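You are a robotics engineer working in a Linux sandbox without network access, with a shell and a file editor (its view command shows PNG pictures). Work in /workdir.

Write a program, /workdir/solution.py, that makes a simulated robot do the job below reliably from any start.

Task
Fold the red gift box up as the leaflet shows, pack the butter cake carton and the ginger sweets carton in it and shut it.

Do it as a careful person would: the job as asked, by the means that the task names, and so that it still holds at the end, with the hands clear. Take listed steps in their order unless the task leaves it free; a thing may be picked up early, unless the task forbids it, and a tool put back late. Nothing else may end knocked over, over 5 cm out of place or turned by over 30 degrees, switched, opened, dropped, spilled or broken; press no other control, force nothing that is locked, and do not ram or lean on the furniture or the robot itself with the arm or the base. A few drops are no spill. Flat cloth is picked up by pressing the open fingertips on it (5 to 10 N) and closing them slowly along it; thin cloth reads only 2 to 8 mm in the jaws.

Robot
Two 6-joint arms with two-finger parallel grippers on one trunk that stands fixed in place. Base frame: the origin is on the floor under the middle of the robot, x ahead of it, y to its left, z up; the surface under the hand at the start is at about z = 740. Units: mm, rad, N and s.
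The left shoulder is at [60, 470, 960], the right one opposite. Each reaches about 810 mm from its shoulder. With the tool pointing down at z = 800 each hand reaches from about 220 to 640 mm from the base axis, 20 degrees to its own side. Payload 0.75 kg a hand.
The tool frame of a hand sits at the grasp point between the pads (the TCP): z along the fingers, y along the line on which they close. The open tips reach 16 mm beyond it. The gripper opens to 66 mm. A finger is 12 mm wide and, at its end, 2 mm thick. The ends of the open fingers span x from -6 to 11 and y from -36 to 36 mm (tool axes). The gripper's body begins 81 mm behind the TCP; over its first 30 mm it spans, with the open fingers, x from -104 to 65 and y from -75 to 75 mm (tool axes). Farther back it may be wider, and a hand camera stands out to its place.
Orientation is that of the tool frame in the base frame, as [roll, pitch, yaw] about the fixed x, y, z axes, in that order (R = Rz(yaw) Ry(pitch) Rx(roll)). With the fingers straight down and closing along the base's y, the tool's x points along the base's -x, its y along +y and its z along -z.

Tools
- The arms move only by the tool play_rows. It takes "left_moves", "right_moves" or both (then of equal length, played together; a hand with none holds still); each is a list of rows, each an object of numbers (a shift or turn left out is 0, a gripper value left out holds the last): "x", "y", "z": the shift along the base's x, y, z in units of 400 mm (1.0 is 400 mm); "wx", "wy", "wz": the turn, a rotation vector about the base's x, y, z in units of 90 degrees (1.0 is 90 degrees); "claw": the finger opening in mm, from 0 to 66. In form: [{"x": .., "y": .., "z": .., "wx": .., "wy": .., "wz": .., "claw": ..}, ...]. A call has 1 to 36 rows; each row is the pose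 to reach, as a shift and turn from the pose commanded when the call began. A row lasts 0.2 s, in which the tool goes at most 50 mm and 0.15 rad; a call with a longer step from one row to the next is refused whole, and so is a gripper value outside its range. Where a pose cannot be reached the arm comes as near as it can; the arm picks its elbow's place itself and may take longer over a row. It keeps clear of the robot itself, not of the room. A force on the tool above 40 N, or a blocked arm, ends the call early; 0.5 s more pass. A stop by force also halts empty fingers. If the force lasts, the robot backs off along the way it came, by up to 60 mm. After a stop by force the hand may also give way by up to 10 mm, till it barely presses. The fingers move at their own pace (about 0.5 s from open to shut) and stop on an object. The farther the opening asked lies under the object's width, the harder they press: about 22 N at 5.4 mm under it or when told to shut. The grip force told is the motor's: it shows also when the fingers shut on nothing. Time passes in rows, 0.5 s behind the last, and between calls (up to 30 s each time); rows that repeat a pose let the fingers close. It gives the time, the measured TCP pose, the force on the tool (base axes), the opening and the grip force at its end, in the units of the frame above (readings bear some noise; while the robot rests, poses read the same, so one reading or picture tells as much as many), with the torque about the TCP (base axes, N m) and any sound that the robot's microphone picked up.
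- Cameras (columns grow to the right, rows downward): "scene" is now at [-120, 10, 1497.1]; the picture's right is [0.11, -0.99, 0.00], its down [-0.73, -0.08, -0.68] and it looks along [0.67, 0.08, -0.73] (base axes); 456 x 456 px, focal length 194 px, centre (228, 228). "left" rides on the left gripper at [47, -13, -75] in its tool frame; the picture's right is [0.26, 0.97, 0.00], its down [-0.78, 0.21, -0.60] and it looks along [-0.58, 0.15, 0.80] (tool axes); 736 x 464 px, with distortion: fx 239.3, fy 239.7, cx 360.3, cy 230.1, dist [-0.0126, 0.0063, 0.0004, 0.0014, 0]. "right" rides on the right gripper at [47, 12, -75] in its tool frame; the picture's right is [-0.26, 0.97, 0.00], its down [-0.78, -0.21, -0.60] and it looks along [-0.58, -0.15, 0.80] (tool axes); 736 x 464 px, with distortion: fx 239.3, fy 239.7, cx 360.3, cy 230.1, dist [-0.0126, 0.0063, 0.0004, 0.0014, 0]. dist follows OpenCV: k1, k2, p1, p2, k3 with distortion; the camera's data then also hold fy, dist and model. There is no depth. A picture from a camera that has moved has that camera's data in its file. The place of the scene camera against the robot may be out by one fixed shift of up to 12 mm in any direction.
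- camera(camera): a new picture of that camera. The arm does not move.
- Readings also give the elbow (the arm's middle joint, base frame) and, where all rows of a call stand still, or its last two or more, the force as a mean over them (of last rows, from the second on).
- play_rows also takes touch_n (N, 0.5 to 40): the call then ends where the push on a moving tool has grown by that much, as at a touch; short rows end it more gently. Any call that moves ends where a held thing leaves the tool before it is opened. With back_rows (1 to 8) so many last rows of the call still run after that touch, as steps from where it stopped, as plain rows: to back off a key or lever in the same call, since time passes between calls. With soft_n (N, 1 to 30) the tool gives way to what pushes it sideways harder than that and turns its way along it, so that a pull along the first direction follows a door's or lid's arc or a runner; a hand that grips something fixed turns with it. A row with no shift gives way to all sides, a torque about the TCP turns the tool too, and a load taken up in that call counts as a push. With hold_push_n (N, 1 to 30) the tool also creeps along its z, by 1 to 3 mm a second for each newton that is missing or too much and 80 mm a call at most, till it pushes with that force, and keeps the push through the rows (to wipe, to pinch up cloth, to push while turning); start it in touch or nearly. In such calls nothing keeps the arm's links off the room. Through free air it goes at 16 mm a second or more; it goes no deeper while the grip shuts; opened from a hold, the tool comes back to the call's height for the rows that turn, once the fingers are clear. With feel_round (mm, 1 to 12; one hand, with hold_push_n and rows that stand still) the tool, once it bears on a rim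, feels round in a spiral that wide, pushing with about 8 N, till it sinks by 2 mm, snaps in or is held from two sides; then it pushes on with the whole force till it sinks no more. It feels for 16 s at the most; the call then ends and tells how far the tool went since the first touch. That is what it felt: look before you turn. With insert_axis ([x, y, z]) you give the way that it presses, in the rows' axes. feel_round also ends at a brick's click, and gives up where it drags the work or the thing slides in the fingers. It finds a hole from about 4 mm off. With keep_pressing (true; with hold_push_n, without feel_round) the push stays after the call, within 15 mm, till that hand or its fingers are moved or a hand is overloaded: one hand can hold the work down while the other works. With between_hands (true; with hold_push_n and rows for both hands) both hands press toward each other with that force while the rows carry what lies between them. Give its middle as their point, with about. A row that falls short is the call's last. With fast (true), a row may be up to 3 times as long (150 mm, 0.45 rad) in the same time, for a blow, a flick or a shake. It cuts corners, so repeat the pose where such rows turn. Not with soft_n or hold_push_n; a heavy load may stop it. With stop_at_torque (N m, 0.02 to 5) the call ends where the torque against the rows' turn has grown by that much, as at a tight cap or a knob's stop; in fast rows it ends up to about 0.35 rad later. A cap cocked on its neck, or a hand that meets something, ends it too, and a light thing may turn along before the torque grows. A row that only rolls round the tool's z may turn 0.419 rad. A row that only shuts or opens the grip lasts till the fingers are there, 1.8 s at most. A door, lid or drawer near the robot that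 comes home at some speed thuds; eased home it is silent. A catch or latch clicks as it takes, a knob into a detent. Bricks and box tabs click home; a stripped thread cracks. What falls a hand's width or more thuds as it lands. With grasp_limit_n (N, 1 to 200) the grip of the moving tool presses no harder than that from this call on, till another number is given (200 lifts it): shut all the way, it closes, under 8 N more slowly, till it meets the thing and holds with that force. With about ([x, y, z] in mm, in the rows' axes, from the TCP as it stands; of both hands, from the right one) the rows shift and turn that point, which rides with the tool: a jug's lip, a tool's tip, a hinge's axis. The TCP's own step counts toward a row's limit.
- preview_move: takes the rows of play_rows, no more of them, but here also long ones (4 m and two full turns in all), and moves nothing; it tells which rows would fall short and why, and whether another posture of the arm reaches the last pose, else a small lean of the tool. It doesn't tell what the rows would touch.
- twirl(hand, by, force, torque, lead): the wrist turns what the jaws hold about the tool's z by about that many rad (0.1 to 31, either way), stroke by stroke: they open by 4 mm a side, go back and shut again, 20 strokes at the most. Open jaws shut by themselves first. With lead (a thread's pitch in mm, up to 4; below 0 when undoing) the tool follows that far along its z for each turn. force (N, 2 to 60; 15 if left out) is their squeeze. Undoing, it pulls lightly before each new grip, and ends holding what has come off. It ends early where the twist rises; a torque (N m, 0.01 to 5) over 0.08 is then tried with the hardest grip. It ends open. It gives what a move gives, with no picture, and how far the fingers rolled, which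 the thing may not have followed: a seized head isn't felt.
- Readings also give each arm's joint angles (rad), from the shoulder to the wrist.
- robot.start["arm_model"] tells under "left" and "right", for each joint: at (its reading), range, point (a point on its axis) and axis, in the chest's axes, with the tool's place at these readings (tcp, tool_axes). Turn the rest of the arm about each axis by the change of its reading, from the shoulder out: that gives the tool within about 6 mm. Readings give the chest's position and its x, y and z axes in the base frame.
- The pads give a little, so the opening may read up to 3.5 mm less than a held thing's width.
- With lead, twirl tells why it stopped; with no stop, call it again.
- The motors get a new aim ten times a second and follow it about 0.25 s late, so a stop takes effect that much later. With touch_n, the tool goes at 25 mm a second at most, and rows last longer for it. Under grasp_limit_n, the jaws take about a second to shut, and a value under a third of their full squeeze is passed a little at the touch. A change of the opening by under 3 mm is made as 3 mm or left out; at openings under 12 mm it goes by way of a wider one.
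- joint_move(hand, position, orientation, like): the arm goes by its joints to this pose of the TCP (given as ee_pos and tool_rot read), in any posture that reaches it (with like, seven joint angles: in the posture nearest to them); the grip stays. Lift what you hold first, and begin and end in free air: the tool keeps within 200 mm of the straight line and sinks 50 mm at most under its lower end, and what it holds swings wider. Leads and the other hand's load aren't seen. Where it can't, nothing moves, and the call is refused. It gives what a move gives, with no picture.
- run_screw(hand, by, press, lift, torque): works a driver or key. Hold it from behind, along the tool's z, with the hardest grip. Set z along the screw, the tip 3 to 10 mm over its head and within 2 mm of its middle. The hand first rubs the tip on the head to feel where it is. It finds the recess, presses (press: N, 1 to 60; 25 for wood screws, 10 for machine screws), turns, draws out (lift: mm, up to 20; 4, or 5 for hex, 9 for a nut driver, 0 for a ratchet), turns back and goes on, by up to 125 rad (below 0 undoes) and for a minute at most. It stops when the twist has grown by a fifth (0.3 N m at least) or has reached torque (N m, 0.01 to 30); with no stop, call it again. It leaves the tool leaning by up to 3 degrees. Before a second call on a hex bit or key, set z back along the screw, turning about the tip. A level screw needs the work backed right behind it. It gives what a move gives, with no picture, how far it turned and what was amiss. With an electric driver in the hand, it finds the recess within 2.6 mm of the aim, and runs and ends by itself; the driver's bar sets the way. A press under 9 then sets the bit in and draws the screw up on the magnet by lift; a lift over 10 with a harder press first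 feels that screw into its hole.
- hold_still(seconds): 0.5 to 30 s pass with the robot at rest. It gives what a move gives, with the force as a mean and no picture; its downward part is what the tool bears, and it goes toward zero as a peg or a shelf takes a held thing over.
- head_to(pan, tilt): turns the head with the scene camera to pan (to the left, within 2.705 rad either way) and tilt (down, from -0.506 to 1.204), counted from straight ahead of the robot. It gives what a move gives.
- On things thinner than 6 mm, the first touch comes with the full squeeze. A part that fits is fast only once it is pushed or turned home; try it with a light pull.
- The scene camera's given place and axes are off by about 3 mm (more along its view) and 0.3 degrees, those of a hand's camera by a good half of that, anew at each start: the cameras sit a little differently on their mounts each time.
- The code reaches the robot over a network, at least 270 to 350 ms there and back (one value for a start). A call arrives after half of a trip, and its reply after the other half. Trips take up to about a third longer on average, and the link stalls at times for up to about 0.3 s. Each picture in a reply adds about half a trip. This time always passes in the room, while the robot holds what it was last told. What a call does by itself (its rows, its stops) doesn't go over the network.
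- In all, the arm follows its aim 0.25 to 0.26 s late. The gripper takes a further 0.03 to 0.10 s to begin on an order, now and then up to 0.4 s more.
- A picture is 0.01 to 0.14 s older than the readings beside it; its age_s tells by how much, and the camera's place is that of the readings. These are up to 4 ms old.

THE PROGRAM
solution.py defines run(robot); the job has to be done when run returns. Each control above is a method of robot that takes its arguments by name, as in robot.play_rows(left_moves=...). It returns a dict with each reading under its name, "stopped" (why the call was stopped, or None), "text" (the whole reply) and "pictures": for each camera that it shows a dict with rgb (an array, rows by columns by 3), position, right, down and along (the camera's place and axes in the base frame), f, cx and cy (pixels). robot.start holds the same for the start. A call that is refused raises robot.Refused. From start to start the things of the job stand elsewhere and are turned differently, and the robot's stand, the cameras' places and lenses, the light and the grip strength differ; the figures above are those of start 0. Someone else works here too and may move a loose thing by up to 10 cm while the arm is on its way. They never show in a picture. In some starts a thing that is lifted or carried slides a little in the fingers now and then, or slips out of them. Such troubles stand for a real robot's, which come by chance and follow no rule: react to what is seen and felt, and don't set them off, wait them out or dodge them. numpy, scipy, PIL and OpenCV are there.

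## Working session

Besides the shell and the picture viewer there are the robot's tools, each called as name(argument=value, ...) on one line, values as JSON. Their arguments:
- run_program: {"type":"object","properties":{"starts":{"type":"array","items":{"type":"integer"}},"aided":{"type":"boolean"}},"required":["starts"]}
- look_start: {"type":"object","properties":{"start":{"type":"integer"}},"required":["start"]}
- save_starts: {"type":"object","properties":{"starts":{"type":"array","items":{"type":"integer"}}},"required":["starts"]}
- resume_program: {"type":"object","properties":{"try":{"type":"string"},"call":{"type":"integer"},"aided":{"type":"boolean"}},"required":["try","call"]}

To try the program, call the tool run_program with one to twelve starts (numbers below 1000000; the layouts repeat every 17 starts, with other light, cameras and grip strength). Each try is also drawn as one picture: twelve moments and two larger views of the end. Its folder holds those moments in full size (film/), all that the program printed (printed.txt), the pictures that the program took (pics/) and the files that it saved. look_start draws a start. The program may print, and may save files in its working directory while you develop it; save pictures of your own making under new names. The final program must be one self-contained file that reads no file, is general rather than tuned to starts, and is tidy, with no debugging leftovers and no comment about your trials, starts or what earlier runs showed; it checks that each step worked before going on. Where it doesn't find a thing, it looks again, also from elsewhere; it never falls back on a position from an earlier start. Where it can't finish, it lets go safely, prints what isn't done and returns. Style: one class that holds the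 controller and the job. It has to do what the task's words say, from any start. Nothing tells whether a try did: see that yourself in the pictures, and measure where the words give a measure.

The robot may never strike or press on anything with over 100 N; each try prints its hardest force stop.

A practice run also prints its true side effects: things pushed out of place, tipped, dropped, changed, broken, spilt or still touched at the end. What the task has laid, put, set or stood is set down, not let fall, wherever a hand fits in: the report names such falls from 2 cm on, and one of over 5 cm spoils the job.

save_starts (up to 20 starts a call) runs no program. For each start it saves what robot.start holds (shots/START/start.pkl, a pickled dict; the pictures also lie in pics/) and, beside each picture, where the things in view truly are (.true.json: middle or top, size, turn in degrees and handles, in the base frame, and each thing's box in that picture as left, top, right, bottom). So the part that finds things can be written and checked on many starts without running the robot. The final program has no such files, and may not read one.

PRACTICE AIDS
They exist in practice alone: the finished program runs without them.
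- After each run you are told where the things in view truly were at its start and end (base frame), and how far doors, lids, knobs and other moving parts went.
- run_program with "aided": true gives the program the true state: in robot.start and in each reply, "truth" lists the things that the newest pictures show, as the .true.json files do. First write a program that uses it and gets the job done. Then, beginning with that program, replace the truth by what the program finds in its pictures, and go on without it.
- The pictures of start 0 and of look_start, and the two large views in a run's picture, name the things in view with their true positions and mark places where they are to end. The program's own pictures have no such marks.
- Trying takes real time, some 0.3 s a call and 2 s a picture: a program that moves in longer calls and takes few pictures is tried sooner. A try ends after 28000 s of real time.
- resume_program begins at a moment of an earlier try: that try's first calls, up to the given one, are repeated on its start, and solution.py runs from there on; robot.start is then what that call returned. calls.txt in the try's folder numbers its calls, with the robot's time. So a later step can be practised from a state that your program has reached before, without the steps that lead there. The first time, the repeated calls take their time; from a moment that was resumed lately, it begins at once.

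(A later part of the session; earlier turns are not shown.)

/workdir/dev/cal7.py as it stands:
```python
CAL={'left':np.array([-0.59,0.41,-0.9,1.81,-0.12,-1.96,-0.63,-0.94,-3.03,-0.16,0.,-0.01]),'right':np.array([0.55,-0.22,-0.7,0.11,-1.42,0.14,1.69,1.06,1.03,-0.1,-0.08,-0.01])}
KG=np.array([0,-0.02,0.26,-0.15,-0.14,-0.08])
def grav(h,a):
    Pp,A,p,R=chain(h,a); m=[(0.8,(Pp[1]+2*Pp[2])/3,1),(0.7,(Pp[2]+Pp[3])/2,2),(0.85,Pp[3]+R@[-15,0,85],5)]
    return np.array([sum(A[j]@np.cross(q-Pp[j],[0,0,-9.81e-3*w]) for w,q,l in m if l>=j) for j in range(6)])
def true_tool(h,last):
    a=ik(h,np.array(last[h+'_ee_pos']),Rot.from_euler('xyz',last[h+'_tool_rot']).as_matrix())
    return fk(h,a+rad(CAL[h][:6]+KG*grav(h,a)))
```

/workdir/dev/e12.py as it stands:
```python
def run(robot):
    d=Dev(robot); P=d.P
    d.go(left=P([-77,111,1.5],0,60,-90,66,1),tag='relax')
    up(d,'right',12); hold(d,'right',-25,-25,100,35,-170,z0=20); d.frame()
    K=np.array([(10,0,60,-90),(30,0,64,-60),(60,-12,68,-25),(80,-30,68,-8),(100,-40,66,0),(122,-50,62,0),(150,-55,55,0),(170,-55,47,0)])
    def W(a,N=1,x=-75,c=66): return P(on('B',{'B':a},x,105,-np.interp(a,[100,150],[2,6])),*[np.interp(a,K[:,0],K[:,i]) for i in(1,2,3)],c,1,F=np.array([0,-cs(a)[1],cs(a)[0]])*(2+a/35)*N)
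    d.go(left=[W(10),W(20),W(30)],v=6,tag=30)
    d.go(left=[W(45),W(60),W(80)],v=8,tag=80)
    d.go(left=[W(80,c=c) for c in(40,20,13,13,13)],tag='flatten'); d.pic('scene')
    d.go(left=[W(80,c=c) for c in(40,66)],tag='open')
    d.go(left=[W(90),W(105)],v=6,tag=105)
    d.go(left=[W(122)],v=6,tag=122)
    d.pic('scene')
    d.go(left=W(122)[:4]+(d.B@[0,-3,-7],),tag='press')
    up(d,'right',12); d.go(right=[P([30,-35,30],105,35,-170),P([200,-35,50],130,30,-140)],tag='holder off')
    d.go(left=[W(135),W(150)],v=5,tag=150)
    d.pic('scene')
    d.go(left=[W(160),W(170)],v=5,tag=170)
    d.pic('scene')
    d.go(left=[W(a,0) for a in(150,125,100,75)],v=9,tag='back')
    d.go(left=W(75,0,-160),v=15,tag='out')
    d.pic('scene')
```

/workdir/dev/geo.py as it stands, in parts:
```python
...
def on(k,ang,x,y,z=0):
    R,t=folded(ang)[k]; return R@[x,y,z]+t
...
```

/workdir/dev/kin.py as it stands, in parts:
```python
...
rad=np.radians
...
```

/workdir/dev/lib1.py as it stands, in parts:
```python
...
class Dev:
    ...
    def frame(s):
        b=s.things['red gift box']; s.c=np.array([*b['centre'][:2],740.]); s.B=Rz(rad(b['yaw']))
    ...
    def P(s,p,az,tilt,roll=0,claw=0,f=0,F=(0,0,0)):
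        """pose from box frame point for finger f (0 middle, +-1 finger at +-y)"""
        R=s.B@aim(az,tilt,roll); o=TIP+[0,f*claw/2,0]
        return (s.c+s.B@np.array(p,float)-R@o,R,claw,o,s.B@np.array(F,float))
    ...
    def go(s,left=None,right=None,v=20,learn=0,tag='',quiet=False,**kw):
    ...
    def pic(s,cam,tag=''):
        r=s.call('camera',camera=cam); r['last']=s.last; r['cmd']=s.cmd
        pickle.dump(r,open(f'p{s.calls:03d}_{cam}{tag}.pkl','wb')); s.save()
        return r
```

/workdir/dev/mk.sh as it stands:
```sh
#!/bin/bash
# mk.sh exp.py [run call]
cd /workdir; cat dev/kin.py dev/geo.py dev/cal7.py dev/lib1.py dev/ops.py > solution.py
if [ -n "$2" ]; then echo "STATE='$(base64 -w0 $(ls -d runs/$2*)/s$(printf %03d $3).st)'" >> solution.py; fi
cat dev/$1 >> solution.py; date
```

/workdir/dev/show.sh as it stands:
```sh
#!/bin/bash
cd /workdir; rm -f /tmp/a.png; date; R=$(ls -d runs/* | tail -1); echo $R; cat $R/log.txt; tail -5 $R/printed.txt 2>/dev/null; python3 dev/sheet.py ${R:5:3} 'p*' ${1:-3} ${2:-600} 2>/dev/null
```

View /workdir/start0/pics/000_scene.png

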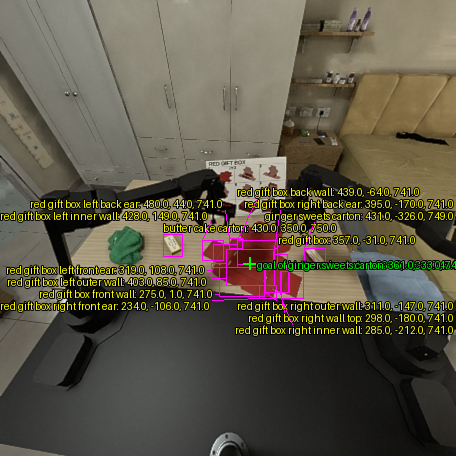

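```bash
cd /workdir && ls runs/020_start7 runs/020_start7/film runs/021_start7 pics; cat runs/020_start7/log.txt; cat dev/e7.py dev/e9.py dev/e11.py; cat dev/cam.py dev/sheet.py
```

```text
pics:

runs/020_start7:
calls.txt
film
film.png
log.txt
p028_left.pkl
p037_scene.pkl
p042_scene.pkl
p045_scene.pkl
pics
printed.txt
s022.st
s023.st
s024.st
s025.st
s026.st
s027.st
s028.st
s029.st
s030.st
s031.st
s032.st
s033.st
s034.st
s035.st
s036.st
s037.st
s038.st
s039.st
s040.st
s041.st
s042.st
s043.st
s044.st
s045.st
solution.py

runs/020_start7/film:
00_33s.png
01_40s.png
02_45s.png
03_51s.png
04_57s.png
05_62s.png
06_70s.png
07_75s.png
08_76s.png
09_81s.png
10_81s.png
11_82s.png

runs/021_start7:
calls.txt
film
film.png
log.txt
pics
printed.txt
s029.st
s030.st
s031.st
s032.st
solution.py
24 hold R [30.2 41.9  7.1] e [ 0.2 -0.1  0.4] F [ 6 -3 19] | [0 0 1] -91 t0 lbe=26
25 back L [-107.4  106.1    1.5] e [ 2.6 -1.9  0.5] F [ -3 -12   8] | [0 0 1] -91 t0 lbe=19
26 wedge L [-87.3 110.4   1.9] e [-2.3  2.4  1.9] F [-14 -10   8] | [0 0 1] -91 t0 B=5 lbe=27
27 wedge L [-77.4 111.4   2. ] e [-4.4  3.4  2. ] F [-20  -9  10] | [0 0 1] -91 t0 B=10 lbe=27
29  R [31.4 40.7 25.3] e [ 1.4 -1.3 -6.4] F [-11   8  -6] | [14 -8  7] -91 t3 rfe=2 lbe=21 rbe=1 ro=2
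32 hold R [-31.3 -21.9   8.7] e [-1.3  0.1 -0.1] F [ 1 -2 18] | [14 -7  2] -91 t1 F=1 B=8 rfe=1 lbe=26 ro=1
33 30 L [-75.9 100.8  18.2] e [-2.9 -1.3 -7.3] F [  3  13 -13] | [0 0 2] -91 t0 F=1 B=28 rfe=1 lbe=20 ro=1
34 60 L [-77.2  81.9  36.7] e [-4.2 -2.  -8.4] F [  1  15 -14] | [0 0 2] -91 t0 F=1 B=57 L=-1 rfe=1 lbe=17 lw=-4
35 90 L [-77.9  57.4  43.9] e [-4.9 -1.1 -9.1] F [ -1  13 -13] | [ 0 -1  2] -92 t0 F=1 B=90 L=-1 rfe=1 lbe=16 lw=-16
36 118 L [-78.1  41.3  46.7] e [-5.1  7.2 -1.2] F [  2  22 -11] | [-2 -3  2] -90 t1 F=1 B=105 rfe=1 lbe=15 lo=-2 lt=2 lw=-3
38 release L [-73.2  93.8  35.5] e [-0.2 -0.5 -1. ] F [-5 -8  7] | [-2 -3  1] -90 t0 F=1 B=52 rfe=1 lbe=15 rbe=1 lw=-2
39 out L [-155.2   93.    33.6] e [-0.2 -1.3 -2.9] F [ 4 10 -9] | [-2 -3  1] -90 t0 F=1 B=49 rfe=1 lbe=15 rbe=1 lw=-2
40  L [-150.8   99.9   29.1] e [-0.8 -1.2 -1.7] F [ -2 -11   5] | [-2 -3  1] -90 t0 F=1 B=49 rfe=1 lbe=15 rbe=1 lw=-2
41 in L [-79.1 102.8  29. ] e [-5.1  3.2 -3.2] F [ -8 -11   6] | [ 1 -4  1] -95 t0 F=1 B=48 rfe=1 lbe=15 rbe=1 lw=-2
43 90 L [-79.2  64.1  47.6] e [-5.2  1.6 -5.4] F [-5  7 -6] | [ 2 -6  1] -98 t0 F=1 B=93 L=-5 rfe=1 lbe=16 lt=1 lw=-23
44 122 L [-79.8  47.8  54. ] e [-5.8 13.5  5.7] F [-1 25  1] | [ 2 -6  3] -98 t1 F=1 B=112 L=-5 rfe=1 lbe=16 lo=-5 lt=4 ro=1 lw=-34
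def cs(a): return np.cos(rad(a)),np.sin(rad(a))
def hold(d,h,x,y,az,tilt=35,roll=0,z0=30,depth=9):
    d.go(**{h:d.P([x,y,z0],az,tilt,roll)})
    d.go(**{h:d.P([x,y,7-depth],az,tilt,roll)},v=8,tag='hold')
def run(robot):
    d=Dev(robot); P=d.P
    d.call('head_to',pan=0,tilt=1.0)
    L=lambda z:P([-120,0,z],0,15,-90); R=lambda z:P([120,0,z],150,15,-30)
    d.go(left=[L(80),L(15)],right=[R(80),R(15)],v=30)
    d.go(left=L(0),right=R(0),v=8)
    d.c=np.array([370,40,740.]); d.B=Rz(rad(-90))
    d.go(left=L(0),right=R(0),v=8,tag='drag')
    d.go(left=L(40),right=R(40),v=12)
    d.frame()
    S=lambda p,t=52,roll=-90,az=0,c=66:P(p,az,t,roll,c,1)
    d.go(left=S([-160,82,40]),right=P([0,-25,40],90,45,-90))
    hold(d,'right',0,-25,90,45,-90)
    d.frame()
    d.settle(1,left=S([-150,82,10]),v=8); d.pic('left')
    d.go(left=S([-150,82,-1]),v=4)
    d.go(left=S([-135,82,0]),v=4,tag='push')
    d.go(left=[S([-90-45*cs(a)[0],82,2+48*cs(a)[1]]) for a in (10,20,30,40,50)],v=5,tag='lift')
    d.go(left=S([-155,82,45]),v=10,tag='off')
    d.go(left=[S([-155,82,10]),S([-150,82,2])],v=10)
    d.go(left=S([-100,98,2],55),v=6,tag='under')
    d.pic('left')
    def W(a,x,roll=None): return S(on('B',{'B':a},x,101,-2),55+min(a,100)/18,-90+min(a,100) if roll is None else roll)
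    d.go(left=[W(10,-98),W(20,-95),W(30,-88)],v=5,tag=30)
    d.go(left=[W(45,-80),W(60,-75)],v=6,tag=60)
    d.go(left=[W(75,-72),W(90,-70)],v=6,tag=90)
    d.go(left=[W(105,-70),W(125,-70,0)],v=6,tag=125)
    d.pic('scene')
    d.go(right=[P([0,-25,20],90,45,-90),P([30,-60,40],90,45,-90),P([190,-60,60],90,30,-90)],tag='holder off')
    d.go(left=[W(135,-70,-10),W(150,-70,-25)],v=5,tag=150)
    d.pic('scene')
    d.go(left=[W(160,-70,-32),W(170,-70,-40)],v=5,tag=170)
    d.pic('scene');d.pic('right')
    d.go(left=[W(150,-70,-25),W(125,-70,0),W(100,-70,0),W(60,-70,0)],v=9,tag='back')
    d.go(left=W(60,-160,0),v=15,tag='out')
    d.pic('left')
def run(robot):
    d=Dev(robot); P=d.P; d.frame()
    S=lambda p,t=52,roll=-90,az=0,c=66,F=(0,0,0):P(p,az,t,roll,c,1,F)
    d.go(left=S([-160,82,40]),right=P([50,70,40],130,20,-60))
    hold(d,'right',50,70,130,20,-60)
    d.frame()
    d.go(left=S([-150,80,10]),v=15,quiet=True); d.pic('left')
    d.go(left=[S([-150,80,0]),S([-141,80,0],F=(2,0,0)),S([-141,80,0],F=(4,0,0))],v=4,tag='push')
    A=lambda a:S([-90-49*cs(a)[0],80,49*cs(a)[1]],F=(4*cs(a)[0],0,-4*cs(a)[1]+min(1.5,a/10)))
    d.go(left=[A(a) for a in(5,10,15,20)],v=5,tag='lift')
    d.go(left=[A(a) for a in(25,30,35,40)],v=5,tag='lift')
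    d.go(left=S([-155,82,35]),v=10,tag='off')
    if d.ang['lbe']<6: return
    d.go(left=[S([-155,82,10]),S([-150,82,1])],v=10)
    d.go(left=S([-100,98,1],55),v=6,tag='under')
    d.pic('left')
    up(d,'right'); hold(d,'right',0,-25,90,45,-90,N=8); d.frame()
    def W(a,x,roll=None): return S(on('B',{'B':a},x,101,-2),55+min(a,100)/18,-90+min(a,100) if roll is None else roll,F=np.array([0,-cs(a)[1],cs(a)[0]])*(1.5+a/70))
    d.go(left=[W(10,-98),W(20,-95),W(30,-88)],v=5,tag=30)
    d.go(left=[W(45,-80),W(60,-75)],v=6,tag=60)
    d.go(left=[W(75,-72),W(90,-70)],v=6,tag=90)
    d.go(left=[W(105,-70),W(125,-70,0)],v=6,tag=125)
    d.pic('scene')
    up(d,'right',15); d.go(right=[P([30,-50,40],90,45,-90),P([190,-50,60],90,30,-90)],tag='holder off')
    d.go(left=[W(135,-70,-10),W(150,-70,-25)],v=5,tag=150)
    d.pic('scene')
    d.go(left=[W(160,-70,-32),W(170,-70,-40)],v=5,tag=170)
    d.pic('scene')
    d.go(left=[g[:4] for g in(W(150,-70,-25),W(125,-70,0),W(100,-70,0),W(60,-70,0))],v=9,tag='back')
    d.go(left=W(60,-160,0)[:4],v=15,tag='out')
    d.pic('left')
def run(robot):
    d=Dev(robot); P=d.P; d.frame()
    S=lambda p,t=52,roll=-90,az=0,c=66,F=(0,0,0):P(p,az,t,roll,c,1,F)
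    hold(d,'right',30,42,130,25,-110); d.frame()
    d.go(left=S([-110,108,1],60),v=6,tag='back')
    d.go(left=[S([-95,108,0],60,F=(1,0,-1)),S([-85,108,0],60,F=(4,0,0))],v=4,tag='wedge')
    d.go(left=S([-73,108,0],60,F=(5,0,1)),v=4,tag='wedge'); d.pic('left')
    up(d,'right',25); hold(d,'right',-30,-22,100,35,-170); d.frame()
    def W(a,N=1,x=-73): return S(on('B',{'B':a},x,108,-2),60+min(a,90)/18,-90+min(a,95),c=66-min(a,90)/3,F=np.array([0,-cs(a)[1],cs(a)[0]])*(2+a/40)*N)
    d.go(left=[W(10),W(20),W(30)],v=5,tag=30)
    d.go(left=[W(45),W(60)],v=6,tag=60)
    d.go(left=[W(75),W(90)],v=6,tag=90)
    d.go(left=[W(105),W(118)],v=6,tag=118)
    d.pic('scene')
    d.go(left=[W(a,0) for a in(100,80,60,45)],v=9,tag='release')
    d.go(left=W(45,0,-155),tag='out'); b=d.ang['B']
    if b<35: return
    def V(a,N=1,x=-74,off=6):
        i=lambda v:np.interp(a,[45,70,90,120,150,170],v)
        return P(on('B',{'B':a},x,108,-off),i([-15,-22,-28,-25,-15,-10]),i([64,62,58,50,45,40]),i([-120,-105,-90,-80,-70,-70]),F=np.array([0,-cs(a)[1],cs(a)[0]])*(2+a/40)*N)
    d.go(left=V(b,0,-150,14)); d.go(left=V(b,0,off=12),tag='in'); d.pic('scene')
    d.go(left=[V(b+10,.5),V(b+20),V(90)],v=6,tag=90)
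    d.go(left=[V(105),V(122)],v=6,tag=122); d.pic('scene')
import numpy as np, cv2
from kin import *
def cam_pose(p):
    R=np.array([p['right'],p['down'],p['along']]).T; u,_,v=np.linalg.svd(R); return np.array(p['position'],float),u@v
def proj_cam(p,v):
    z=np.maximum(v[...,2],1e-3); x=v[...,0]/z; y=v[...,1]/z
    if 'dist' in p:
        k1,k2,p1,p2,k3=p['dist']; r=np.minimum(x*x+y*y,9); g=1+r*(k1+r*(k2+r*k3))
        x,y=x*g+2*p1*x*y+p2*(r+2*x*x),y*g+p1*(r+2*y*y)+2*p2*x*y
    return np.stack([p['cx']+p['f']*x,p['cy']+p.get('fy',p['f'])*y],-1)
def proj(p,X,pose=None):
    c,R=pose or cam_pose(p); return proj_cam(p,(X-c)@R)
def rectify(p,c,yaw,pose=None,s=2,x=(-240,240),y=(-135,300),z=742.5,off=0):
    gx,gy=np.meshgrid(np.arange(x[0],x[1],1/s),np.arange(y[1],y[0],-1/s))
    X=np.stack([gx,gy,0*gx],-1)@Rz(yaw).T+[c[0],c[1],z]
    uv=(proj(p,X,pose)+off).astype(np.float32)
    return cv2.remap(p['rgb'],uv[...,0],uv[...,1],cv2.INTER_CUBIC)
import sys,glob,pickle,numpy as np,cv2
def sheet(ims,cols,out='/tmp/a.png',w=None):
    if w: ims=[cv2.resize(i,(w,int(i.shape[0]*w/i.shape[1])),interpolation=cv2.INTER_AREA if w<i.shape[1] else cv2.INTER_CUBIC) for i in ims]
    H=max(i.shape[0] for i in ims);W=max(i.shape[1] for i in ims)
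    S=np.zeros((H*((len(ims)+cols-1)//cols),W*cols,3),np.uint8)
    for k,i in enumerate(ims): S[k//cols*H:k//cols*H+i.shape[0],k%cols*W:k%cols*W+i.shape[1]]=i
    cv2.imwrite(out,S[...,::-1])
def gam(i,g=0.65): return (255*(i/255.)**g).astype(np.uint8)
def load(run,pat='p*'):
    out=[]
    for f in sorted(glob.glob(glob.glob(f'/workdir/runs/{run}*')[0]+f'/{pat}.pkl')):
        r=pickle.load(open(f,'rb')); r['file']=f.split('/')[-1][:-4]; r['cam']=list(r['pictures'])[0]; r['pic']=r['pictures'][r['cam']]; out.append(r)
    return out
if __name__=='__main__':
    ims=[]
    for r in load(sys.argv[1],sys.argv[2]):
        i=gam(r['pic']['rgb'])
        if r['cam']=='scene':
            p=r['pic']; v=np.array([370,0,780])-p['position']; z=v@p['along']; u=int(p['cx']+p['f']*(v@p['right'])/z); w=int(p['cy']+p['f']*(v@p['down'])/z); a=int(p['f']*300/z); b=int(a*464/736)
            i=cv2.resize(i[max(0,w-b):w+b,max(0,u-a):u+a],(736,464),interpolation=cv2.INTER_CUBIC)
        i=i.copy(); cv2.putText(i,r['file'],(5,28),0,1,(255,255,0),2); ims.append(i)
    sheet(ims,int(sys.argv[3]),w=int(sys.argv[4]))
```

View /workdir/runs/020_start7/film/07_75s.png

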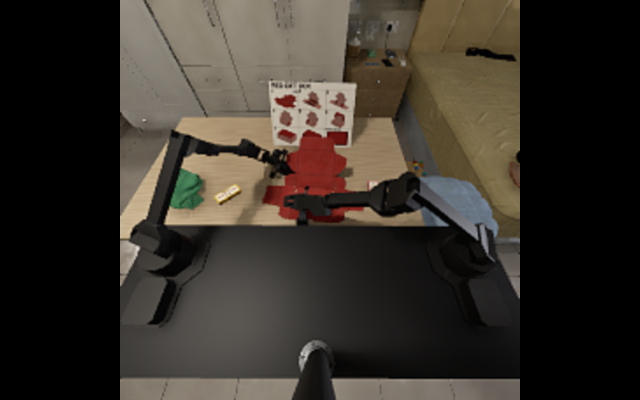

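```bash
cd /workdir && sed -i "s/hold(d,'right',-25,-25,100,35,-170,z0=20)/hold(d,'right',-30,-18,100,33,-170,z0=30)/; s/P(\[30,-35,30\],105,35,-170),P(\[200,-35,50\],130,30,-140)/P([30,-22,35],105,35,-170),P([200,-22,60],130,30,-140)/; s/up(d,'right',12); hold/up(d,'right',20); hold/" dev/e12.py && dev/mk.sh e12.py 020 28 && python3 dev/fake.py
```

```text
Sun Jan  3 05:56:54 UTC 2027
near singular right [ 350. -166.  844.] [  49.   12.  128.  -31.    9. -100.]
ok
```

resume_program(try="020_start7", call=28, aided=true)

```text
start 7: the program ran to its end; ended at 85 s after 23 calls; force stops 0; side effects: none; picture: runs/022_start7/film.png
truly, at the start (base frame, mm): red gift box middle [339.0, 1.0, 741.0], turned -92.0 degrees; butter cake carton middle [371.0, 411.0, 750.0], turned -48.0 degrees; red gift box inside top [343.0, 1.0, 743.0], turned -92.0 degrees; ginger sweets carton middle [403.0, -257.0, 749.0], turned -180.0 degrees; red gift box right outer wall middle [334.0, -124.0, 741.0], turned to -0.0 degrees (shut 90.0, open 0.0); red gift box right wall top middle [333.0, -158.0, 741.0], turned to 0.0 degrees (shut 90.0, open 0.0); red gift box right back ear middle [421.0, -117.0, 741.0], turned to 0.0 degrees (shut 90.0, open 0.0); red gift box right front ear middle [248.0, -110.0, 741.0], turned to -0.0 degrees (shut 90.0, open 0.0); red gift box right inner wall middle [331.0, -193.0, 741.0], turned to 0.0 degrees (shut 90.0, open 0.0); red gift box back wall middle [427.0, -2.0, 741.0], turned to -0.0 degrees (shut 90.0, open 0.0); red gift box front wall middle [251.0, 5.0, 741.0], turned to 0.0 degrees (shut 90.0, open 0.0); red gift box left outer wall middle [344.0, 126.0, 741.0], turned to -0.0 degrees (shut 90.0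, open 0.0); red gift box left wall top middle [345.0, 161.0, 741.0], turned to 0.0 degrees (shut 90.0, open 0.0); red gift box left inner wall middle [346.0, 195.0, 741.0], turned to 0.0 degrees (shut 90.0, open 0.0); red gift box left front ear middle [257.0, 120.0, 741.0], turned to -0.0 degrees (shut 90.0, open 0.0); red gift box right lid wing middle [510.0, -111.0, 741.0], turned to 0.0 degrees (shut 90.0, open 0.0)
truly, at the end (base frame, mm): red gift box middle [318.0, 13.0, 741.0], turned -81.0 degrees; butter cake carton middle [371.0, 411.0, 750.0], turned -48.0 degrees; red gift box inside top [322.0, 14.0, 743.0], turned -81.0 degrees; ginger sweets carton middle [403.0, -257.0, 749.0], turned -180.0 degrees; red gift box right inner wall middle [348.0, -179.0, 742.0], turned to -0.0 degrees (shut 90.0, open 0.0); red gift box right wall top middle [343.0, -145.0, 742.0], turned to 0.2 degrees (shut 90.0, open 0.0); red gift box right outer wall middle [337.0, -110.0, 742.0], turned to 0.0 degrees (shut 90.0, open 0.0); red gift box left lid wing middle [419.0, 135.0, 843.0], turned to -6.9 degrees (shut 90.0, open 0.0); red gift box left back ear middle [372.0, 138.0, 767.0], turned to -2.9 degrees (shut 90.0, open 0.0); red gift box right back ear middle [406.0, -89.0, 768.0], turned to 1.2 degrees (shut 90.0, open 0.0); red gift box right front ear middle [250.0, -114.0, 742.0], turned to 1.1 degrees (shut 90.0, open 0.0); red gift box left inner wall middle [288.0, 205.0, 742.0], turned to -0.0 degrees (shut 90.0, open 0.0); red gift box left wall top middle [293.0, 171.0, 742.0], turned to 0.1 degrees (shut 90.0, open 0.0); red gift box right lid wing middle [449.0, -73.0, 844.0], turned to 0.1 degrees (shut 90.0, open 0.0); red gift box left outer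 wall middle [299.0, 137.0, 742.0], turned to 0.0 degrees (shut 90.0, open 0.0); red gift box lid middle [432.0, 31.0, 844.0], turned to -0.1 degrees (shut 90.0, open 0.0)
truly, parts that move: red gift box right outer wall turns from 90 (shut) to 0 (open) degrees: -0 at the start, -0 to 2 on the way, 0 at the end; red gift box right wall top turns from 90 (shut) to 0 (open) degrees: 0 at the start, 0 to 0.2 on the way, 0.2 at the end; red gift box right back ear turns from 90 (shut) to 0 (open) degrees: 0 at the start, 0 to 1.7 on the way, 1.2 at the end; red gift box right front ear turns from 90 (shut) to 0 (open) degrees: -0 at the start, -0 to 1.8 on the way, 1.1 at the end; red gift box right inner wall turns from 90 (shut) to 0 (open) degrees: 0 at the start, 0 to 0 on the way, -0 at the end; red gift box back wall turns from 90 (shut) to 0 (open) degrees: -0 at the start, -0 to 123.9 on the way, 60 at the end; red gift box front wall turns from 90 (shut) to 0 (open) degrees: 0 at the start, 0 to 1.8 on the way, 1.2 at the end; red gift box left outer wall turns from 90 (shut) to 0 (open) degrees: -0 at the start, -0 to 0.2 on the way, 0 at the end
```

```bash
cd /workdir && dev/show.sh 3 500
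```

```text
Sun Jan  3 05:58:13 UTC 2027
runs/022_start7
29 relax L [-76.7 111.4   1.7] e [0.3 0.4 0.2] F [-3 -8  5] | [0 1 1] -91 t0 B=10 lbe=27
30  R [31.1 40.4 20.9] e [ 1.1 -1.6 -5.9] F [-13   9  -8] | [ 1 -1  5] -91 t2 B=1 rfe=2 lbe=22 rbe=2 ro=2
33 hold R [-31.6 -17.4   8.1] e [-1.6  0.6 -0.6] F [ 5 -2 17] | [ 1 -1  2] -92 t0 F=1 B=7 rfe=1 lbe=26 rbe=1 ro=1
34 30 L [-80.3 100.9  17.2] e [-5.3  1.4 -6.9] F [  1  16 -13] | [0 0 2] -92 t0 F=1 B=26 rfe=1 lbe=21 rbe=1 ro=1
35 80 L [-77.   64.8  44.6] e [-2.  -2.1 -4.3] F [-6 -8  3] | [1 0 1] -93 t0 F=1 B=84 rfe=1 lbe=16 rbe=1 lw=-8
36 flatten L [-75.7  62.8  46.8] e [-0.7 -4.1 -2.2] F [ -8 -11   6] | [ 0 -1  1] -92 t0 F=1 B=83 rfe=1 lbe=-17 rbe=1 lw=-14
38 open L [-70.2  58.1  43.9] e [ 4.8 -8.8 -5. ] F [  6  15 -10] | [-1 -1  1] -92 t0 F=1 B=89 rfe=1 lbe=-2 rbe=1 lw=-10
39 105 L [-71.5  40.3  45.1] e [ 3.5 -6.  -3.8] F [-3 -8  5] | [-1 -1  1] -92 t0 F=1 B=111 rfe=1 lbe=-2 rbe=1 lw=-10
40 122 L [-72.1  31.9  41.4] e [ 2.9 -2.1 -3.2] F [-3 -5  5] | [-1 -1  1] -92 t0 F=1 B=123 L=-3 rfe=1 lbe=-2 rbe=1 lw=-10
42 press L [-72.   31.3  40.9] e [ 3.  -2.6 -3.7] F [-2 -3 10] | [-1 -1  1] -92 t0 F=1 B=124 L=-4 rfe=1 lbe=-2 rbe=1 lw=-10
43  R [-30.2 -21.1  10.8] e [ 0.5 -3.6 -9.9] F [-14   5  -8] | [-1 -2  2] -91 t0 F=1 B=123 L=-4 rfe=1 lbe=-2 lw=-10
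44 holder off R [199.1 -21.9  61.6] e [-0.9  0.1  1.6] F [-9  6 -6] | [  7 -37   2] -82 t0 B=67 rfe=1 lbe=-2 rbe=1 lw=-10
45 150 L [-75.7   6.7  16.8] e [ -0.7 -10.8 -14.2] F [ 5 14 -8] | [ 13 -45   1] -78 t0 B=66 rfe=1 lbe=-2 rbe=1 lw=-8
47 170 L [-77.1   6.3   7.9] e [-2.1 -3.4 -7.9] F [ 5 15 -3] | [ 19 -56   2] -77 t0 B=66 rfe=1 lbe=-11 rbe=1 lw=-7
49 back L [-75.8  69.1  43.3] e [-0.8 -1.8 -4.5] F [ 4 13 -8] | [ 25 -50   1] -81 t0 B=60 rfe=1 lbe=-3 rbe=1 lw=-7
50 out L [-160.4   69.2   44.7] e [-0.4 -1.7 -3.1] F [ 3 11 -9] | [ 25 -50   1] -81 t0 rfe=1 lbe=-3 rbe=1 lw=-7
```

```bash
cd /workdir && cat > dev/ops.py <<'E'
def cs(a): return np.cos(rad(a)),np.sin(rad(a))
def HP(d,h,x,y,az,tilt,roll,c=0,N=0,dz=0):
    z=(6 if h=="right" else 4)+5*abs(cs(roll)[0])*cs(tilt)[1]
    return d.P([x,y,z+dz],az,tilt,roll,c,F=(0,0,-N))
def hold(d,h,x,y,az,tilt=35,roll=0,z0=24,N=10,c=0):
    H=lambda N=0,dz=0:HP(d,h,x,y,az,tilt,roll,c,N,dz)
    d.go(**{h:H(0,z0)},quiet=True)
    d.go(**{h:[H(0,2)]+[H(N*k/4) for k in(1,2,3,4)]},v=8,tag='hold')
def up(d,h,dz=40,**k):
    g=d.des[h]; d.go(**{h:[(*g[:4],g[4]/2),(*g[:4],g[4]*0),(g[0]+[0,0,dz],*g[1:4],g[4]*0)]},v=15,**k)
def kf(K,a): K=np.array(K,float); return [np.interp(a,K[:,0],K[:,i]) for i in range(1,K.shape[1])]
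E
cat > dev/e12.py <<'E'
def run(robot):
    d=Dev(robot); P=d.P
    d.go(left=P([-77,111,1.5],0,60,-90,66,1),tag='relax')
    up(d,'right',20); hold(d,'right',-15,-33,90,15,-180,c=60); d.frame()
    K=[(10,0,60,-90),(30,0,64,-60),(60,-12,68,-25),(80,-30,68,-8),(100,-40,66,0),(122,-50,62,0),(150,-55,55,0),(170,-55,47,0)]
    def W(a,N=1,x=-75,c=66): return P(on('B',{'B':a},x,105,-np.interp(a,[100,150],[2,6])),*kf(K,a),c,1,F=np.array([0,-cs(a)[1],cs(a)[0]])*(2+a/35)*N)
    d.go(left=[W(10),W(20),W(30)],v=6,tag=30)
    d.go(left=[W(45),W(60),W(80)],v=8,tag=80)
    d.go(left=[W(80,c=c) for c in(40,20,13,13,13)],tag='flatten')
    d.c=d.c+[22,0,0]
    d.go(left=W(80,c=13),right=HP(d,'right',-15,-33,90,33,-180,60,10),v=5,tag='drag'); d.frame()
    d.go(left=[W(80,c=c) for c in(40,66)],tag='open')
    d.go(left=[W(90),W(105),W(122)],v=6,tag=122)
    d.go(left=[W(135),W(150)],v=5,tag=150)
    d.pic('scene')
    d.go(left=[W(160),W(170)],v=5,tag=170)
    d.pic('scene');d.pic('left')
    d.go(left=[W(a,0) for a in(150,125,100,75)],v=9,tag='back')
    d.go(left=W(75,0,-160),v=15,tag='out')
    up(d,'right',40)
    d.pic('scene');d.pic('left');d.pic('right')
E
dev/mk.sh e12.py 020 28 && python3 dev/fake.py
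```

```text
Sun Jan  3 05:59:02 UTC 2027
ok
```

resume_program(try="020_start7", call=28, aided=true)

```text
start 7: the program ran to its end; ended at 82 s after 21 calls; force stops 0; side effects: none; picture: runs/023_start7/film.png
truly, at the start (base frame, mm): red gift box middle [339.0, 1.0, 741.0], turned -92.0 degrees; butter cake carton middle [371.0, 411.0, 750.0], turned -48.0 degrees; red gift box inside top [343.0, 1.0, 743.0], turned -92.0 degrees; ginger sweets carton middle [403.0, -257.0, 749.0], turned -180.0 degrees; red gift box right outer wall middle [334.0, -124.0, 741.0], turned to -0.0 degrees (shut 90.0, open 0.0); red gift box right wall top middle [333.0, -158.0, 741.0], turned to 0.0 degrees (shut 90.0, open 0.0); red gift box right back ear middle [421.0, -117.0, 741.0], turned to 0.0 degrees (shut 90.0, open 0.0); red gift box right front ear middle [248.0, -110.0, 741.0], turned to -0.0 degrees (shut 90.0, open 0.0); red gift box right inner wall middle [331.0, -193.0, 741.0], turned to 0.0 degrees (shut 90.0, open 0.0); red gift box back wall middle [427.0, -2.0, 741.0], turned to -0.0 degrees (shut 90.0, open 0.0); red gift box front wall middle [251.0, 5.0, 741.0], turned to 0.0 degrees (shut 90.0, open 0.0); red gift box left outer wall middle [344.0, 126.0, 741.0], turned to -0.0 degrees (shut 90.0, open 0.0); red gift box left wall top middle [345.0, 161.0, 741.0], turned to 0.0 degrees (shut 90.0, open 0.0); red gift box left inner wall middle [346.0, 195.0, 741.0], turned to 0.0 degrees (shut 90.0, open 0.0); red gift box left front ear middle [257.0, 120.0, 741.0], turned to -0.0 degrees (shut 90.0, open 0.0); red gift box right lid wing middle [510.0, -111.0, 741.0], turned to 0.0 degrees (shut 90.0, open 0.0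)
truly, at the end (base frame, mm): red gift box middle [380.0, 37.0, 741.0], turned -92.0 degrees; butter cake carton middle [371.0, 411.0, 750.0], turned -48.0 degrees; red gift box inside top [384.0, 37.0, 743.0], turned -92.0 degrees; ginger sweets carton middle [403.0, -257.0, 749.0], turned -180.0 degrees; red gift box front wall middle [292.0, 40.0, 742.0], turned to 1.1 degrees (shut 90.0, open 0.0); red gift box left inner wall middle [387.0, 231.0, 742.0], turned to -0.0 degrees (shut 90.0, open 0.0); red gift box left back ear middle [448.0, 150.0, 771.0], turned to 1.8 degrees (shut 90.0, open 0.0); red gift box left wall top middle [386.0, 197.0, 742.0], turned to 0.1 degrees (shut 90.0, open 0.0); red gift box left outer wall middle [384.0, 162.0, 742.0], turned to 0.0 degrees (shut 90.0, open 0.0); red gift box back wall middle [446.0, 35.0, 772.0], turned to 73.2 degrees (shut 90.0, open 0.0); red gift box left lid wing middle [482.0, 139.0, 852.0], turned to -6.6 degrees (shut 90.0, open 0.0); red gift box left front ear middle [297.0, 155.0, 742.0], turned to 0.0 degrees (shut 90.0, open 0.0); red gift box right front ear middle [290.0, -75.0, 743.0], turned to 1.2 degrees (shut 90.0, open 0.0); red gift box lid middle [476.0, 34.0, 853.0], turned to -5.8 degrees (shut 90.0, open 0.0); red gift box right outer wall middle [376.0, -88.0, 742.0], turned to 0.0 degrees (shut 90.0, open 0.0); red gift box right back ear middle [442.0, -80.0, 770.0], turned to -1.2 degrees (shut 90.0, open 0.0)
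truly, parts that move: red gift box right outer wall turns from 90 (shut) to 0 (open) degrees: -0 at the start, -0 to 2 on the way, 0 at the end; red gift box right wall top turns from 90 (shut) to 0 (open) degrees: 0 at the start, 0 to 0.2 on the way, 0.2 at the end; red gift box right back ear turns from 90 (shut) to 0 (open) degrees: 0 at the start, -4.5 to 1.7 on the way, -1.2 at the end; red gift box right front ear turns from 90 (shut) to 0 (open) degrees: -0 at the start, -0 to 1.8 on the way, 1.2 at the end; red gift box right inner wall turns from 90 (shut) to 0 (open) degrees: 0 at the start, 0 to 0 on the way, 0 at the end; red gift box back wall turns from 90 (shut) to 0 (open) degrees: -0 at the start, -0 to 137.5 on the way, 73.2 at the end; red gift box front wall turns from 90 (shut) to 0 (open) degrees: 0 at the start, 0 to 5.2 on the way, 1.1 at the end; red gift box left outer wall turns from 90 (shut) to 0 (open) degrees: -0 at the start, -0 to 1.2 on the way, 0 at the end
```

```bash
cd /workdir && dev/show.sh 3 500
```

```text
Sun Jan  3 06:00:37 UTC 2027
runs/023_start7
29 relax L [-76.7 111.4   1.7] e [0.3 0.4 0.2] F [-3 -8  5] | [0 1 1] -91 t0 B=10 lbe=27
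30  R [32.5 38.8 18.3] e [ 2.5 -3.2 -8.4] F [-8  6 -8] | [ 2 -2  5] -91 t2 B=1 rfe=2 lbe=22 rbe=2 ro=2
32 hold R [-15.3 -32.5   7.5] e [-0.3  0.5  0.2] F [ 7 -3 17] | [ 1 -1  3] -92 t1 F=2 B=4 rfe=1 lbe=25 ro=1
33 30 L [-79.1 101.3  17.9] e [-4.1  1.8 -6.2] F [  0  15 -14] | [0 0 6] -92 t4 F=4 B=15 rfe=1 lbe=23 rbe=1 lo=1 ro=1
34 80 L [-79.3  67.1  45.5] e [-4.3  0.2 -3.4] F [-8 -7  4] | [ 0 -1  7] -92 t5 F=5 B=70 rfe=1 lbe=16 rbe=1 lo=1 ro=1 lw=-4
35 flatten L [-74.5  60.6  44.8] e [ 0.5 -6.3 -4.1] F [ -7 -11   3] | [ 0 -1  2] -92 t0 F=1 B=85 rfe=1 lbe=-16 rbe=1 lo=1 ro=1 lw=-13
36 drag L [-73.   59.2  44.3] e [ 2.  -7.7 -4.6] F [ -5 -14   4] R [-19.1 -44.3   8.2] e [ -4.1 -11.3  -0.5] F [-5 -5 19] | [  0 -15   1] -93 t0 F=1 B=73 rfe=1 lbe=-15 rbe=1 lw=-7
37 open L [-70.5  59.4  44. ] e [ 4.5 -7.5 -4.9] F [ 7 17 -8] | [-1  2  2] -92 t0 F=1 B=90 rfe=1 lbe=-2 rbe=1 lw=-7
38 122 L [-72.4  31.3  40.5] e [ 2.6 -2.6 -4.1] F [-3 -7  5] | [-1  2  1] -92 t0 F=1 B=127 L=-2 rfe=1 lbe=-2 lw=-7
39 150 L [-72.6  26.2  37. ] e [2.4 8.7 6. ] F [ 7 25  2] | [-1  2  1] -92 t0 F=1 B=134 L=-14 rfe=1 lbe=-2 lw=-7
41 170 L [-72.2  24.4  35.3] e [ 2.8 14.6 19.4] F [ 3 17 14] | [-1  2  1] -92 t0 F=1 B=137 L=-18 rfe=1 lbe=-4 rbe=-4 lw=-7
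44 back L [-75.5  68.7  42.6] e [-0.5 -2.3 -5.2] F [ 4 13 -8] | [-1  2  1] -92 t0 F=1 B=78 L=-6 rfe=1 lbe=-2 rbe=-1 lw=-7
45 out L [-159.8   69.2   44.3] e [ 0.2 -1.7 -3.5] F [ 2 11 -8] | [-1  2  1] -92 t0 F=1 B=74 L=-6 rfe=1 lbe=2 rbe=-1 lw=-7
46  R [-13.5 -21.5  40.5] e [ 0.7 -3.3 -8.2] F [-20   6  -5] | [0 4 1] -92 t0 F=1 B=73 L=-6 rfe=1 lbe=2 rbe=-1 lw=-7
```

View /tmp/a.png

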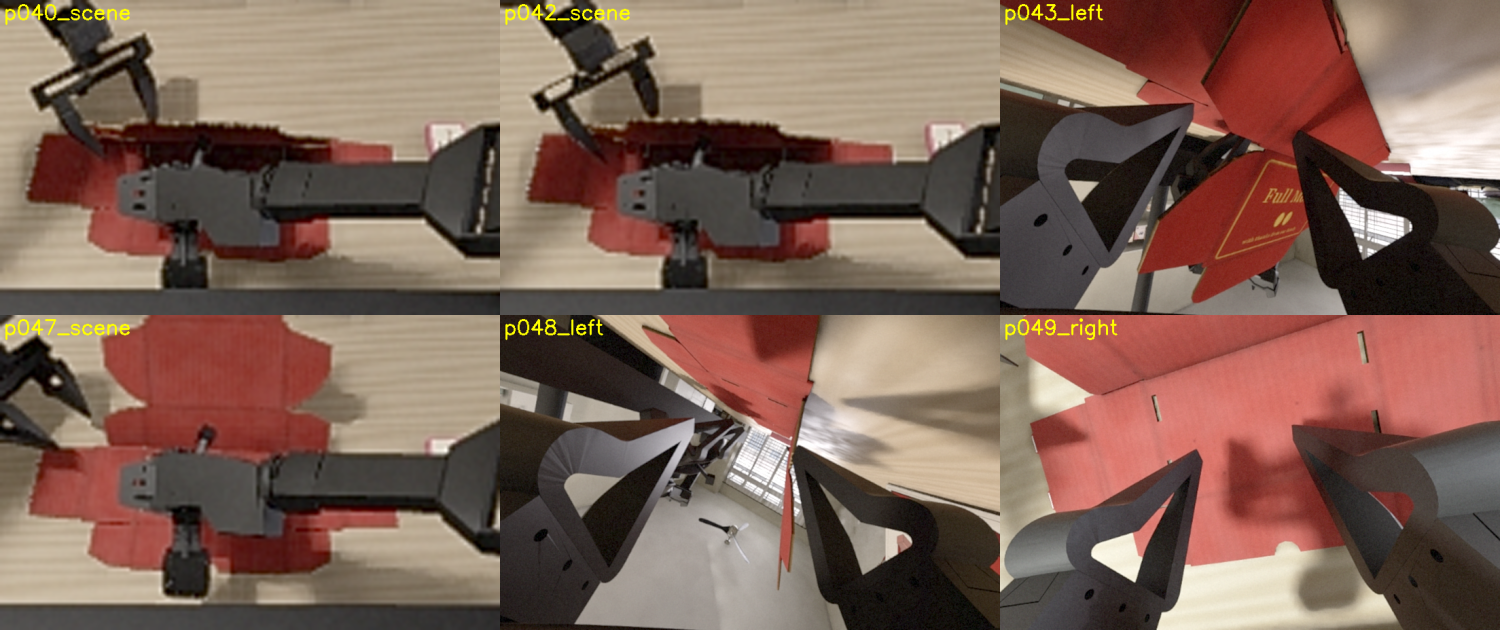

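```bash
cd /workdir && cat > dev/e13.py <<'E'
def run(robot):
    d=Dev(robot); P=d.P
    K=[(10,0,60,-90),(30,0,64,-60),(60,-12,68,-25),(80,-30,68,-8),(100,-40,66,0),(122,-50,62,0),(150,-55,55,0),(170,-55,47,0)]
    def W(a,N=0,x=-75,c=66): return P(on('B',{'B':a},x,108,-np.interp(a,[100,150],[2,6])),*kf(K,a),c,1,F=np.array([0,-cs(a)[1],cs(a)[0]])*N)
    d.go(left=[W(135,9)],v=5,tag=135)
    d.go(left=[W(142,12)],v=5,tag=142)
    d.go(left=[W(150,15)],v=5,tag=150)
    d.go(left=[W(160,17)],v=5,tag=160)
    d.pic('left')
    d.go(left=[W(168,19)],v=5,tag=168)
    d.pic('right');d.pic('left')
    d.go(left=[W(160,8)]+[W(a,0) for a in(150,125,100,75)],v=9,tag='back')
    d.go(left=W(75,0,-160),v=15,tag='out')
    up(d,'right',40)
E
dev/mk.sh e13.py 023 38 && python3 dev/fake.py
```

```text
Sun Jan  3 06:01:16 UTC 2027
ok
```

resume_program(try="023_start7", call=38, aided=true)

```text
start 7: the program ran to its end; ended at 84 s after 11 calls; force stops 0; side effects: none; picture: runs/024_start7/film.png
truly, at the start (base frame, mm): red gift box middle [339.0, 1.0, 741.0], turned -92.0 degrees; butter cake carton middle [371.0, 411.0, 750.0], turned -48.0 degrees; red gift box inside top [343.0, 1.0, 743.0], turned -92.0 degrees; ginger sweets carton middle [403.0, -257.0, 749.0], turned -180.0 degrees; red gift box right outer wall middle [334.0, -124.0, 741.0], turned to -0.0 degrees (shut 90.0, open 0.0); red gift box right wall top middle [333.0, -158.0, 741.0], turned to 0.0 degrees (shut 90.0, open 0.0); red gift box right back ear middle [421.0, -117.0, 741.0], turned to 0.0 degrees (shut 90.0, open 0.0); red gift box right front ear middle [248.0, -110.0, 741.0], turned to -0.0 degrees (shut 90.0, open 0.0); red gift box right inner wall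 middle [331.0, -193.0, 741.0], turned to 0.0 degrees (shut 90.0, open 0.0); red gift box back wall middle [427.0, -2.0, 741.0], turned to -0.0 degrees (shut 90.0, open 0.0); red gift box front wall middle [251.0, 5.0, 741.0], turned to 0.0 degrees (shut 90.0, open 0.0); red gift box left outer wall middle [344.0, 126.0, 741.0], turned to -0.0 degrees (shut 90.0, open 0.0); red gift box left wall top middle [345.0, 161.0, 741.0], turned to 0.0 degrees (shut 90.0, open 0.0); red gift box left inner wall middle [346.0, 195.0, 741.0], turned to 0.0 degrees (shut 90.0, open 0.0); red gift box left front ear middle [257.0, 120.0, 741.0], turned to -0.0 degrees (shut 90.0, open 0.0); red gift box right lid wing middle [510.0, -111.0, 741.0], turned to 0.0 degrees (shut 90.0, open 0.0)
truly, at the end (base frame, mm): red gift box middle [379.0, 38.0, 741.0], turned -91.0 degrees; butter cake carton middle [371.0, 411.0, 750.0], turned -48.0 degrees; red gift box inside top [383.0, 38.0, 743.0], turned -91.0 degrees; ginger sweets carton middle [403.0, -257.0, 749.0], turned -180.0 degrees; red gift box front wall middle [292.0, 40.0, 742.0], turned to 1.1 degrees (shut 90.0, open 0.0); red gift box left back ear middle [447.0, 151.0, 771.0], turned to -7.3 degrees (shut 90.0, open 0.0); red gift box left inner wall middle [384.0, 232.0, 742.0], turned to -0.0 degrees (shut 90.0, open 0.0); red gift box left wall top middle [384.0, 198.0, 742.0], turned to 0.1 degrees (shut 90.0, open 0.0); red gift box left outer wall middle [383.0, 163.0, 742.0], turned to 0.1 degrees (shut 90.0, open 0.0); red gift box back wall middle [441.0, 36.0, 773.0], turned to 80.0 degrees (shut 90.0, open 0.0); red gift box left lid wing middle [475.0, 140.0, 853.0], turned to -6.6 degrees (shut 90.0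, open 0.0); red gift box left front ear middle [296.0, 155.0, 742.0], turned to 0.0 degrees (shut 90.0, open 0.0); red gift box lid middle [470.0, 35.0, 853.0], turned to -14.9 degrees (shut 90.0, open 0.0); red gift box right front ear middle [290.0, -75.0, 743.0], turned to 1.2 degrees (shut 90.0, open 0.0); red gift box right outer wall middle [376.0, -87.0, 742.0], turned to 0.0 degrees (shut 90.0, open 0.0); red gift box right back ear middle [444.0, -78.0, 770.0], turned to -13.5 degrees (shut 90.0, open 0.0)
truly, parts that move: red gift box right outer wall turns from 90 (shut) to 0 (open) degrees: -0 at the start, -0 to 2 on the way, 0 at the end; red gift box right wall top turns from 90 (shut) to 0 (open) degrees: 0 at the start, 0 to 0.2 on the way, 0.2 at the end; red gift box right back ear turns from 90 (shut) to 0 (open) degrees: 0 at the start, -13.5 to 1.7 on the way, -13.5 at the end; red gift box right front ear turns from 90 (shut) to 0 (open) degrees: -0 at the start, -0 to 1.8 on the way, 1.2 at the end; red gift box right inner wall turns from 90 (shut) to 0 (open) degrees: 0 at the start, 0 to 0 on the way, 0 at the end; red gift box back wall turns from 90 (shut) to 0 (open) degrees: -0 at the start, -0 to 148.1 on the way, 80 at the end; red gift box front wall turns from 90 (shut) to 0 (open) degrees: 0 at the start, 0 to 5.2 on the way, 1.1 at the end; red gift box left outer wall turns from 90 (shut) to 0 (open) degrees: -0 at the start, -0 to 1.2 on the way, 0.1 at the end
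```

```bash
cd /workdir && dev/show.sh 3 600
```

```text
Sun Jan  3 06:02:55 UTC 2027
runs/024_start7
39 135 L [-73.2  25.6  38.2] e [ 1.8  2.1 -3.1] F [ 8 28 -2] | [-1  2  1] -92 t0 F=1 B=134 L=-13 rfe=1 lbe=-2 lw=-7
40 142 L [-74.   23.2  37.4] e [1. 4. 0.] F [ 5 26  3] | [-2  1  1] -91 t0 F=1 B=136 L=-16 rfe=1 lbe=-2 lw=-7
41 150 L [-73.9  21.4  35.3] e [1.1 6.5 2.9] F [ 5 28  9] | [-2  1  1] -91 t0 F=1 B=139 L=-22 rfe=1 lbe=-8 lw=-7
42 160 L [-73.6  19.2  32.7] e [1.4 9.  7.9] F [ 2 22 15] | [-2  1  1] -91 t0 F=1 B=143 L=-28 rfe=1 lbe=-18 lw=-7
44 168 L [-73.3  17.2  30.1] e [ 1.7  9.8 12. ] F [ 1 19 23] | [-2  1  1] -91 t0 F=1 B=147 L=-35 rfe=1 lbe=-28 lw=-7
47 back L [-75.8  70.   45.4] e [-0.8 -1.8 -5.3] F [ 3 12 -9] | [-2  1  1] -91 t0 F=1 B=81 L=-15 rfe=1 lbe=-11 rbe=-14 lw=-7
48 out L [-160.4   69.7   46.5] e [-0.4 -2.1 -4.2] F [ 3 12 -9] | [-2  1  1] -91 t0 F=1 B=81 L=-15 rfe=1 lbe=-7 rbe=-14 lw=-7
49  R [-14.  -21.7  40.5] e [ 0.2 -3.5 -8.2] F [-19   5  -6] | [-1  3  1] -91 t0 F=1 B=80 L=-15 rfe=1 lbe=-7 rbe=-14 lw=-7
```

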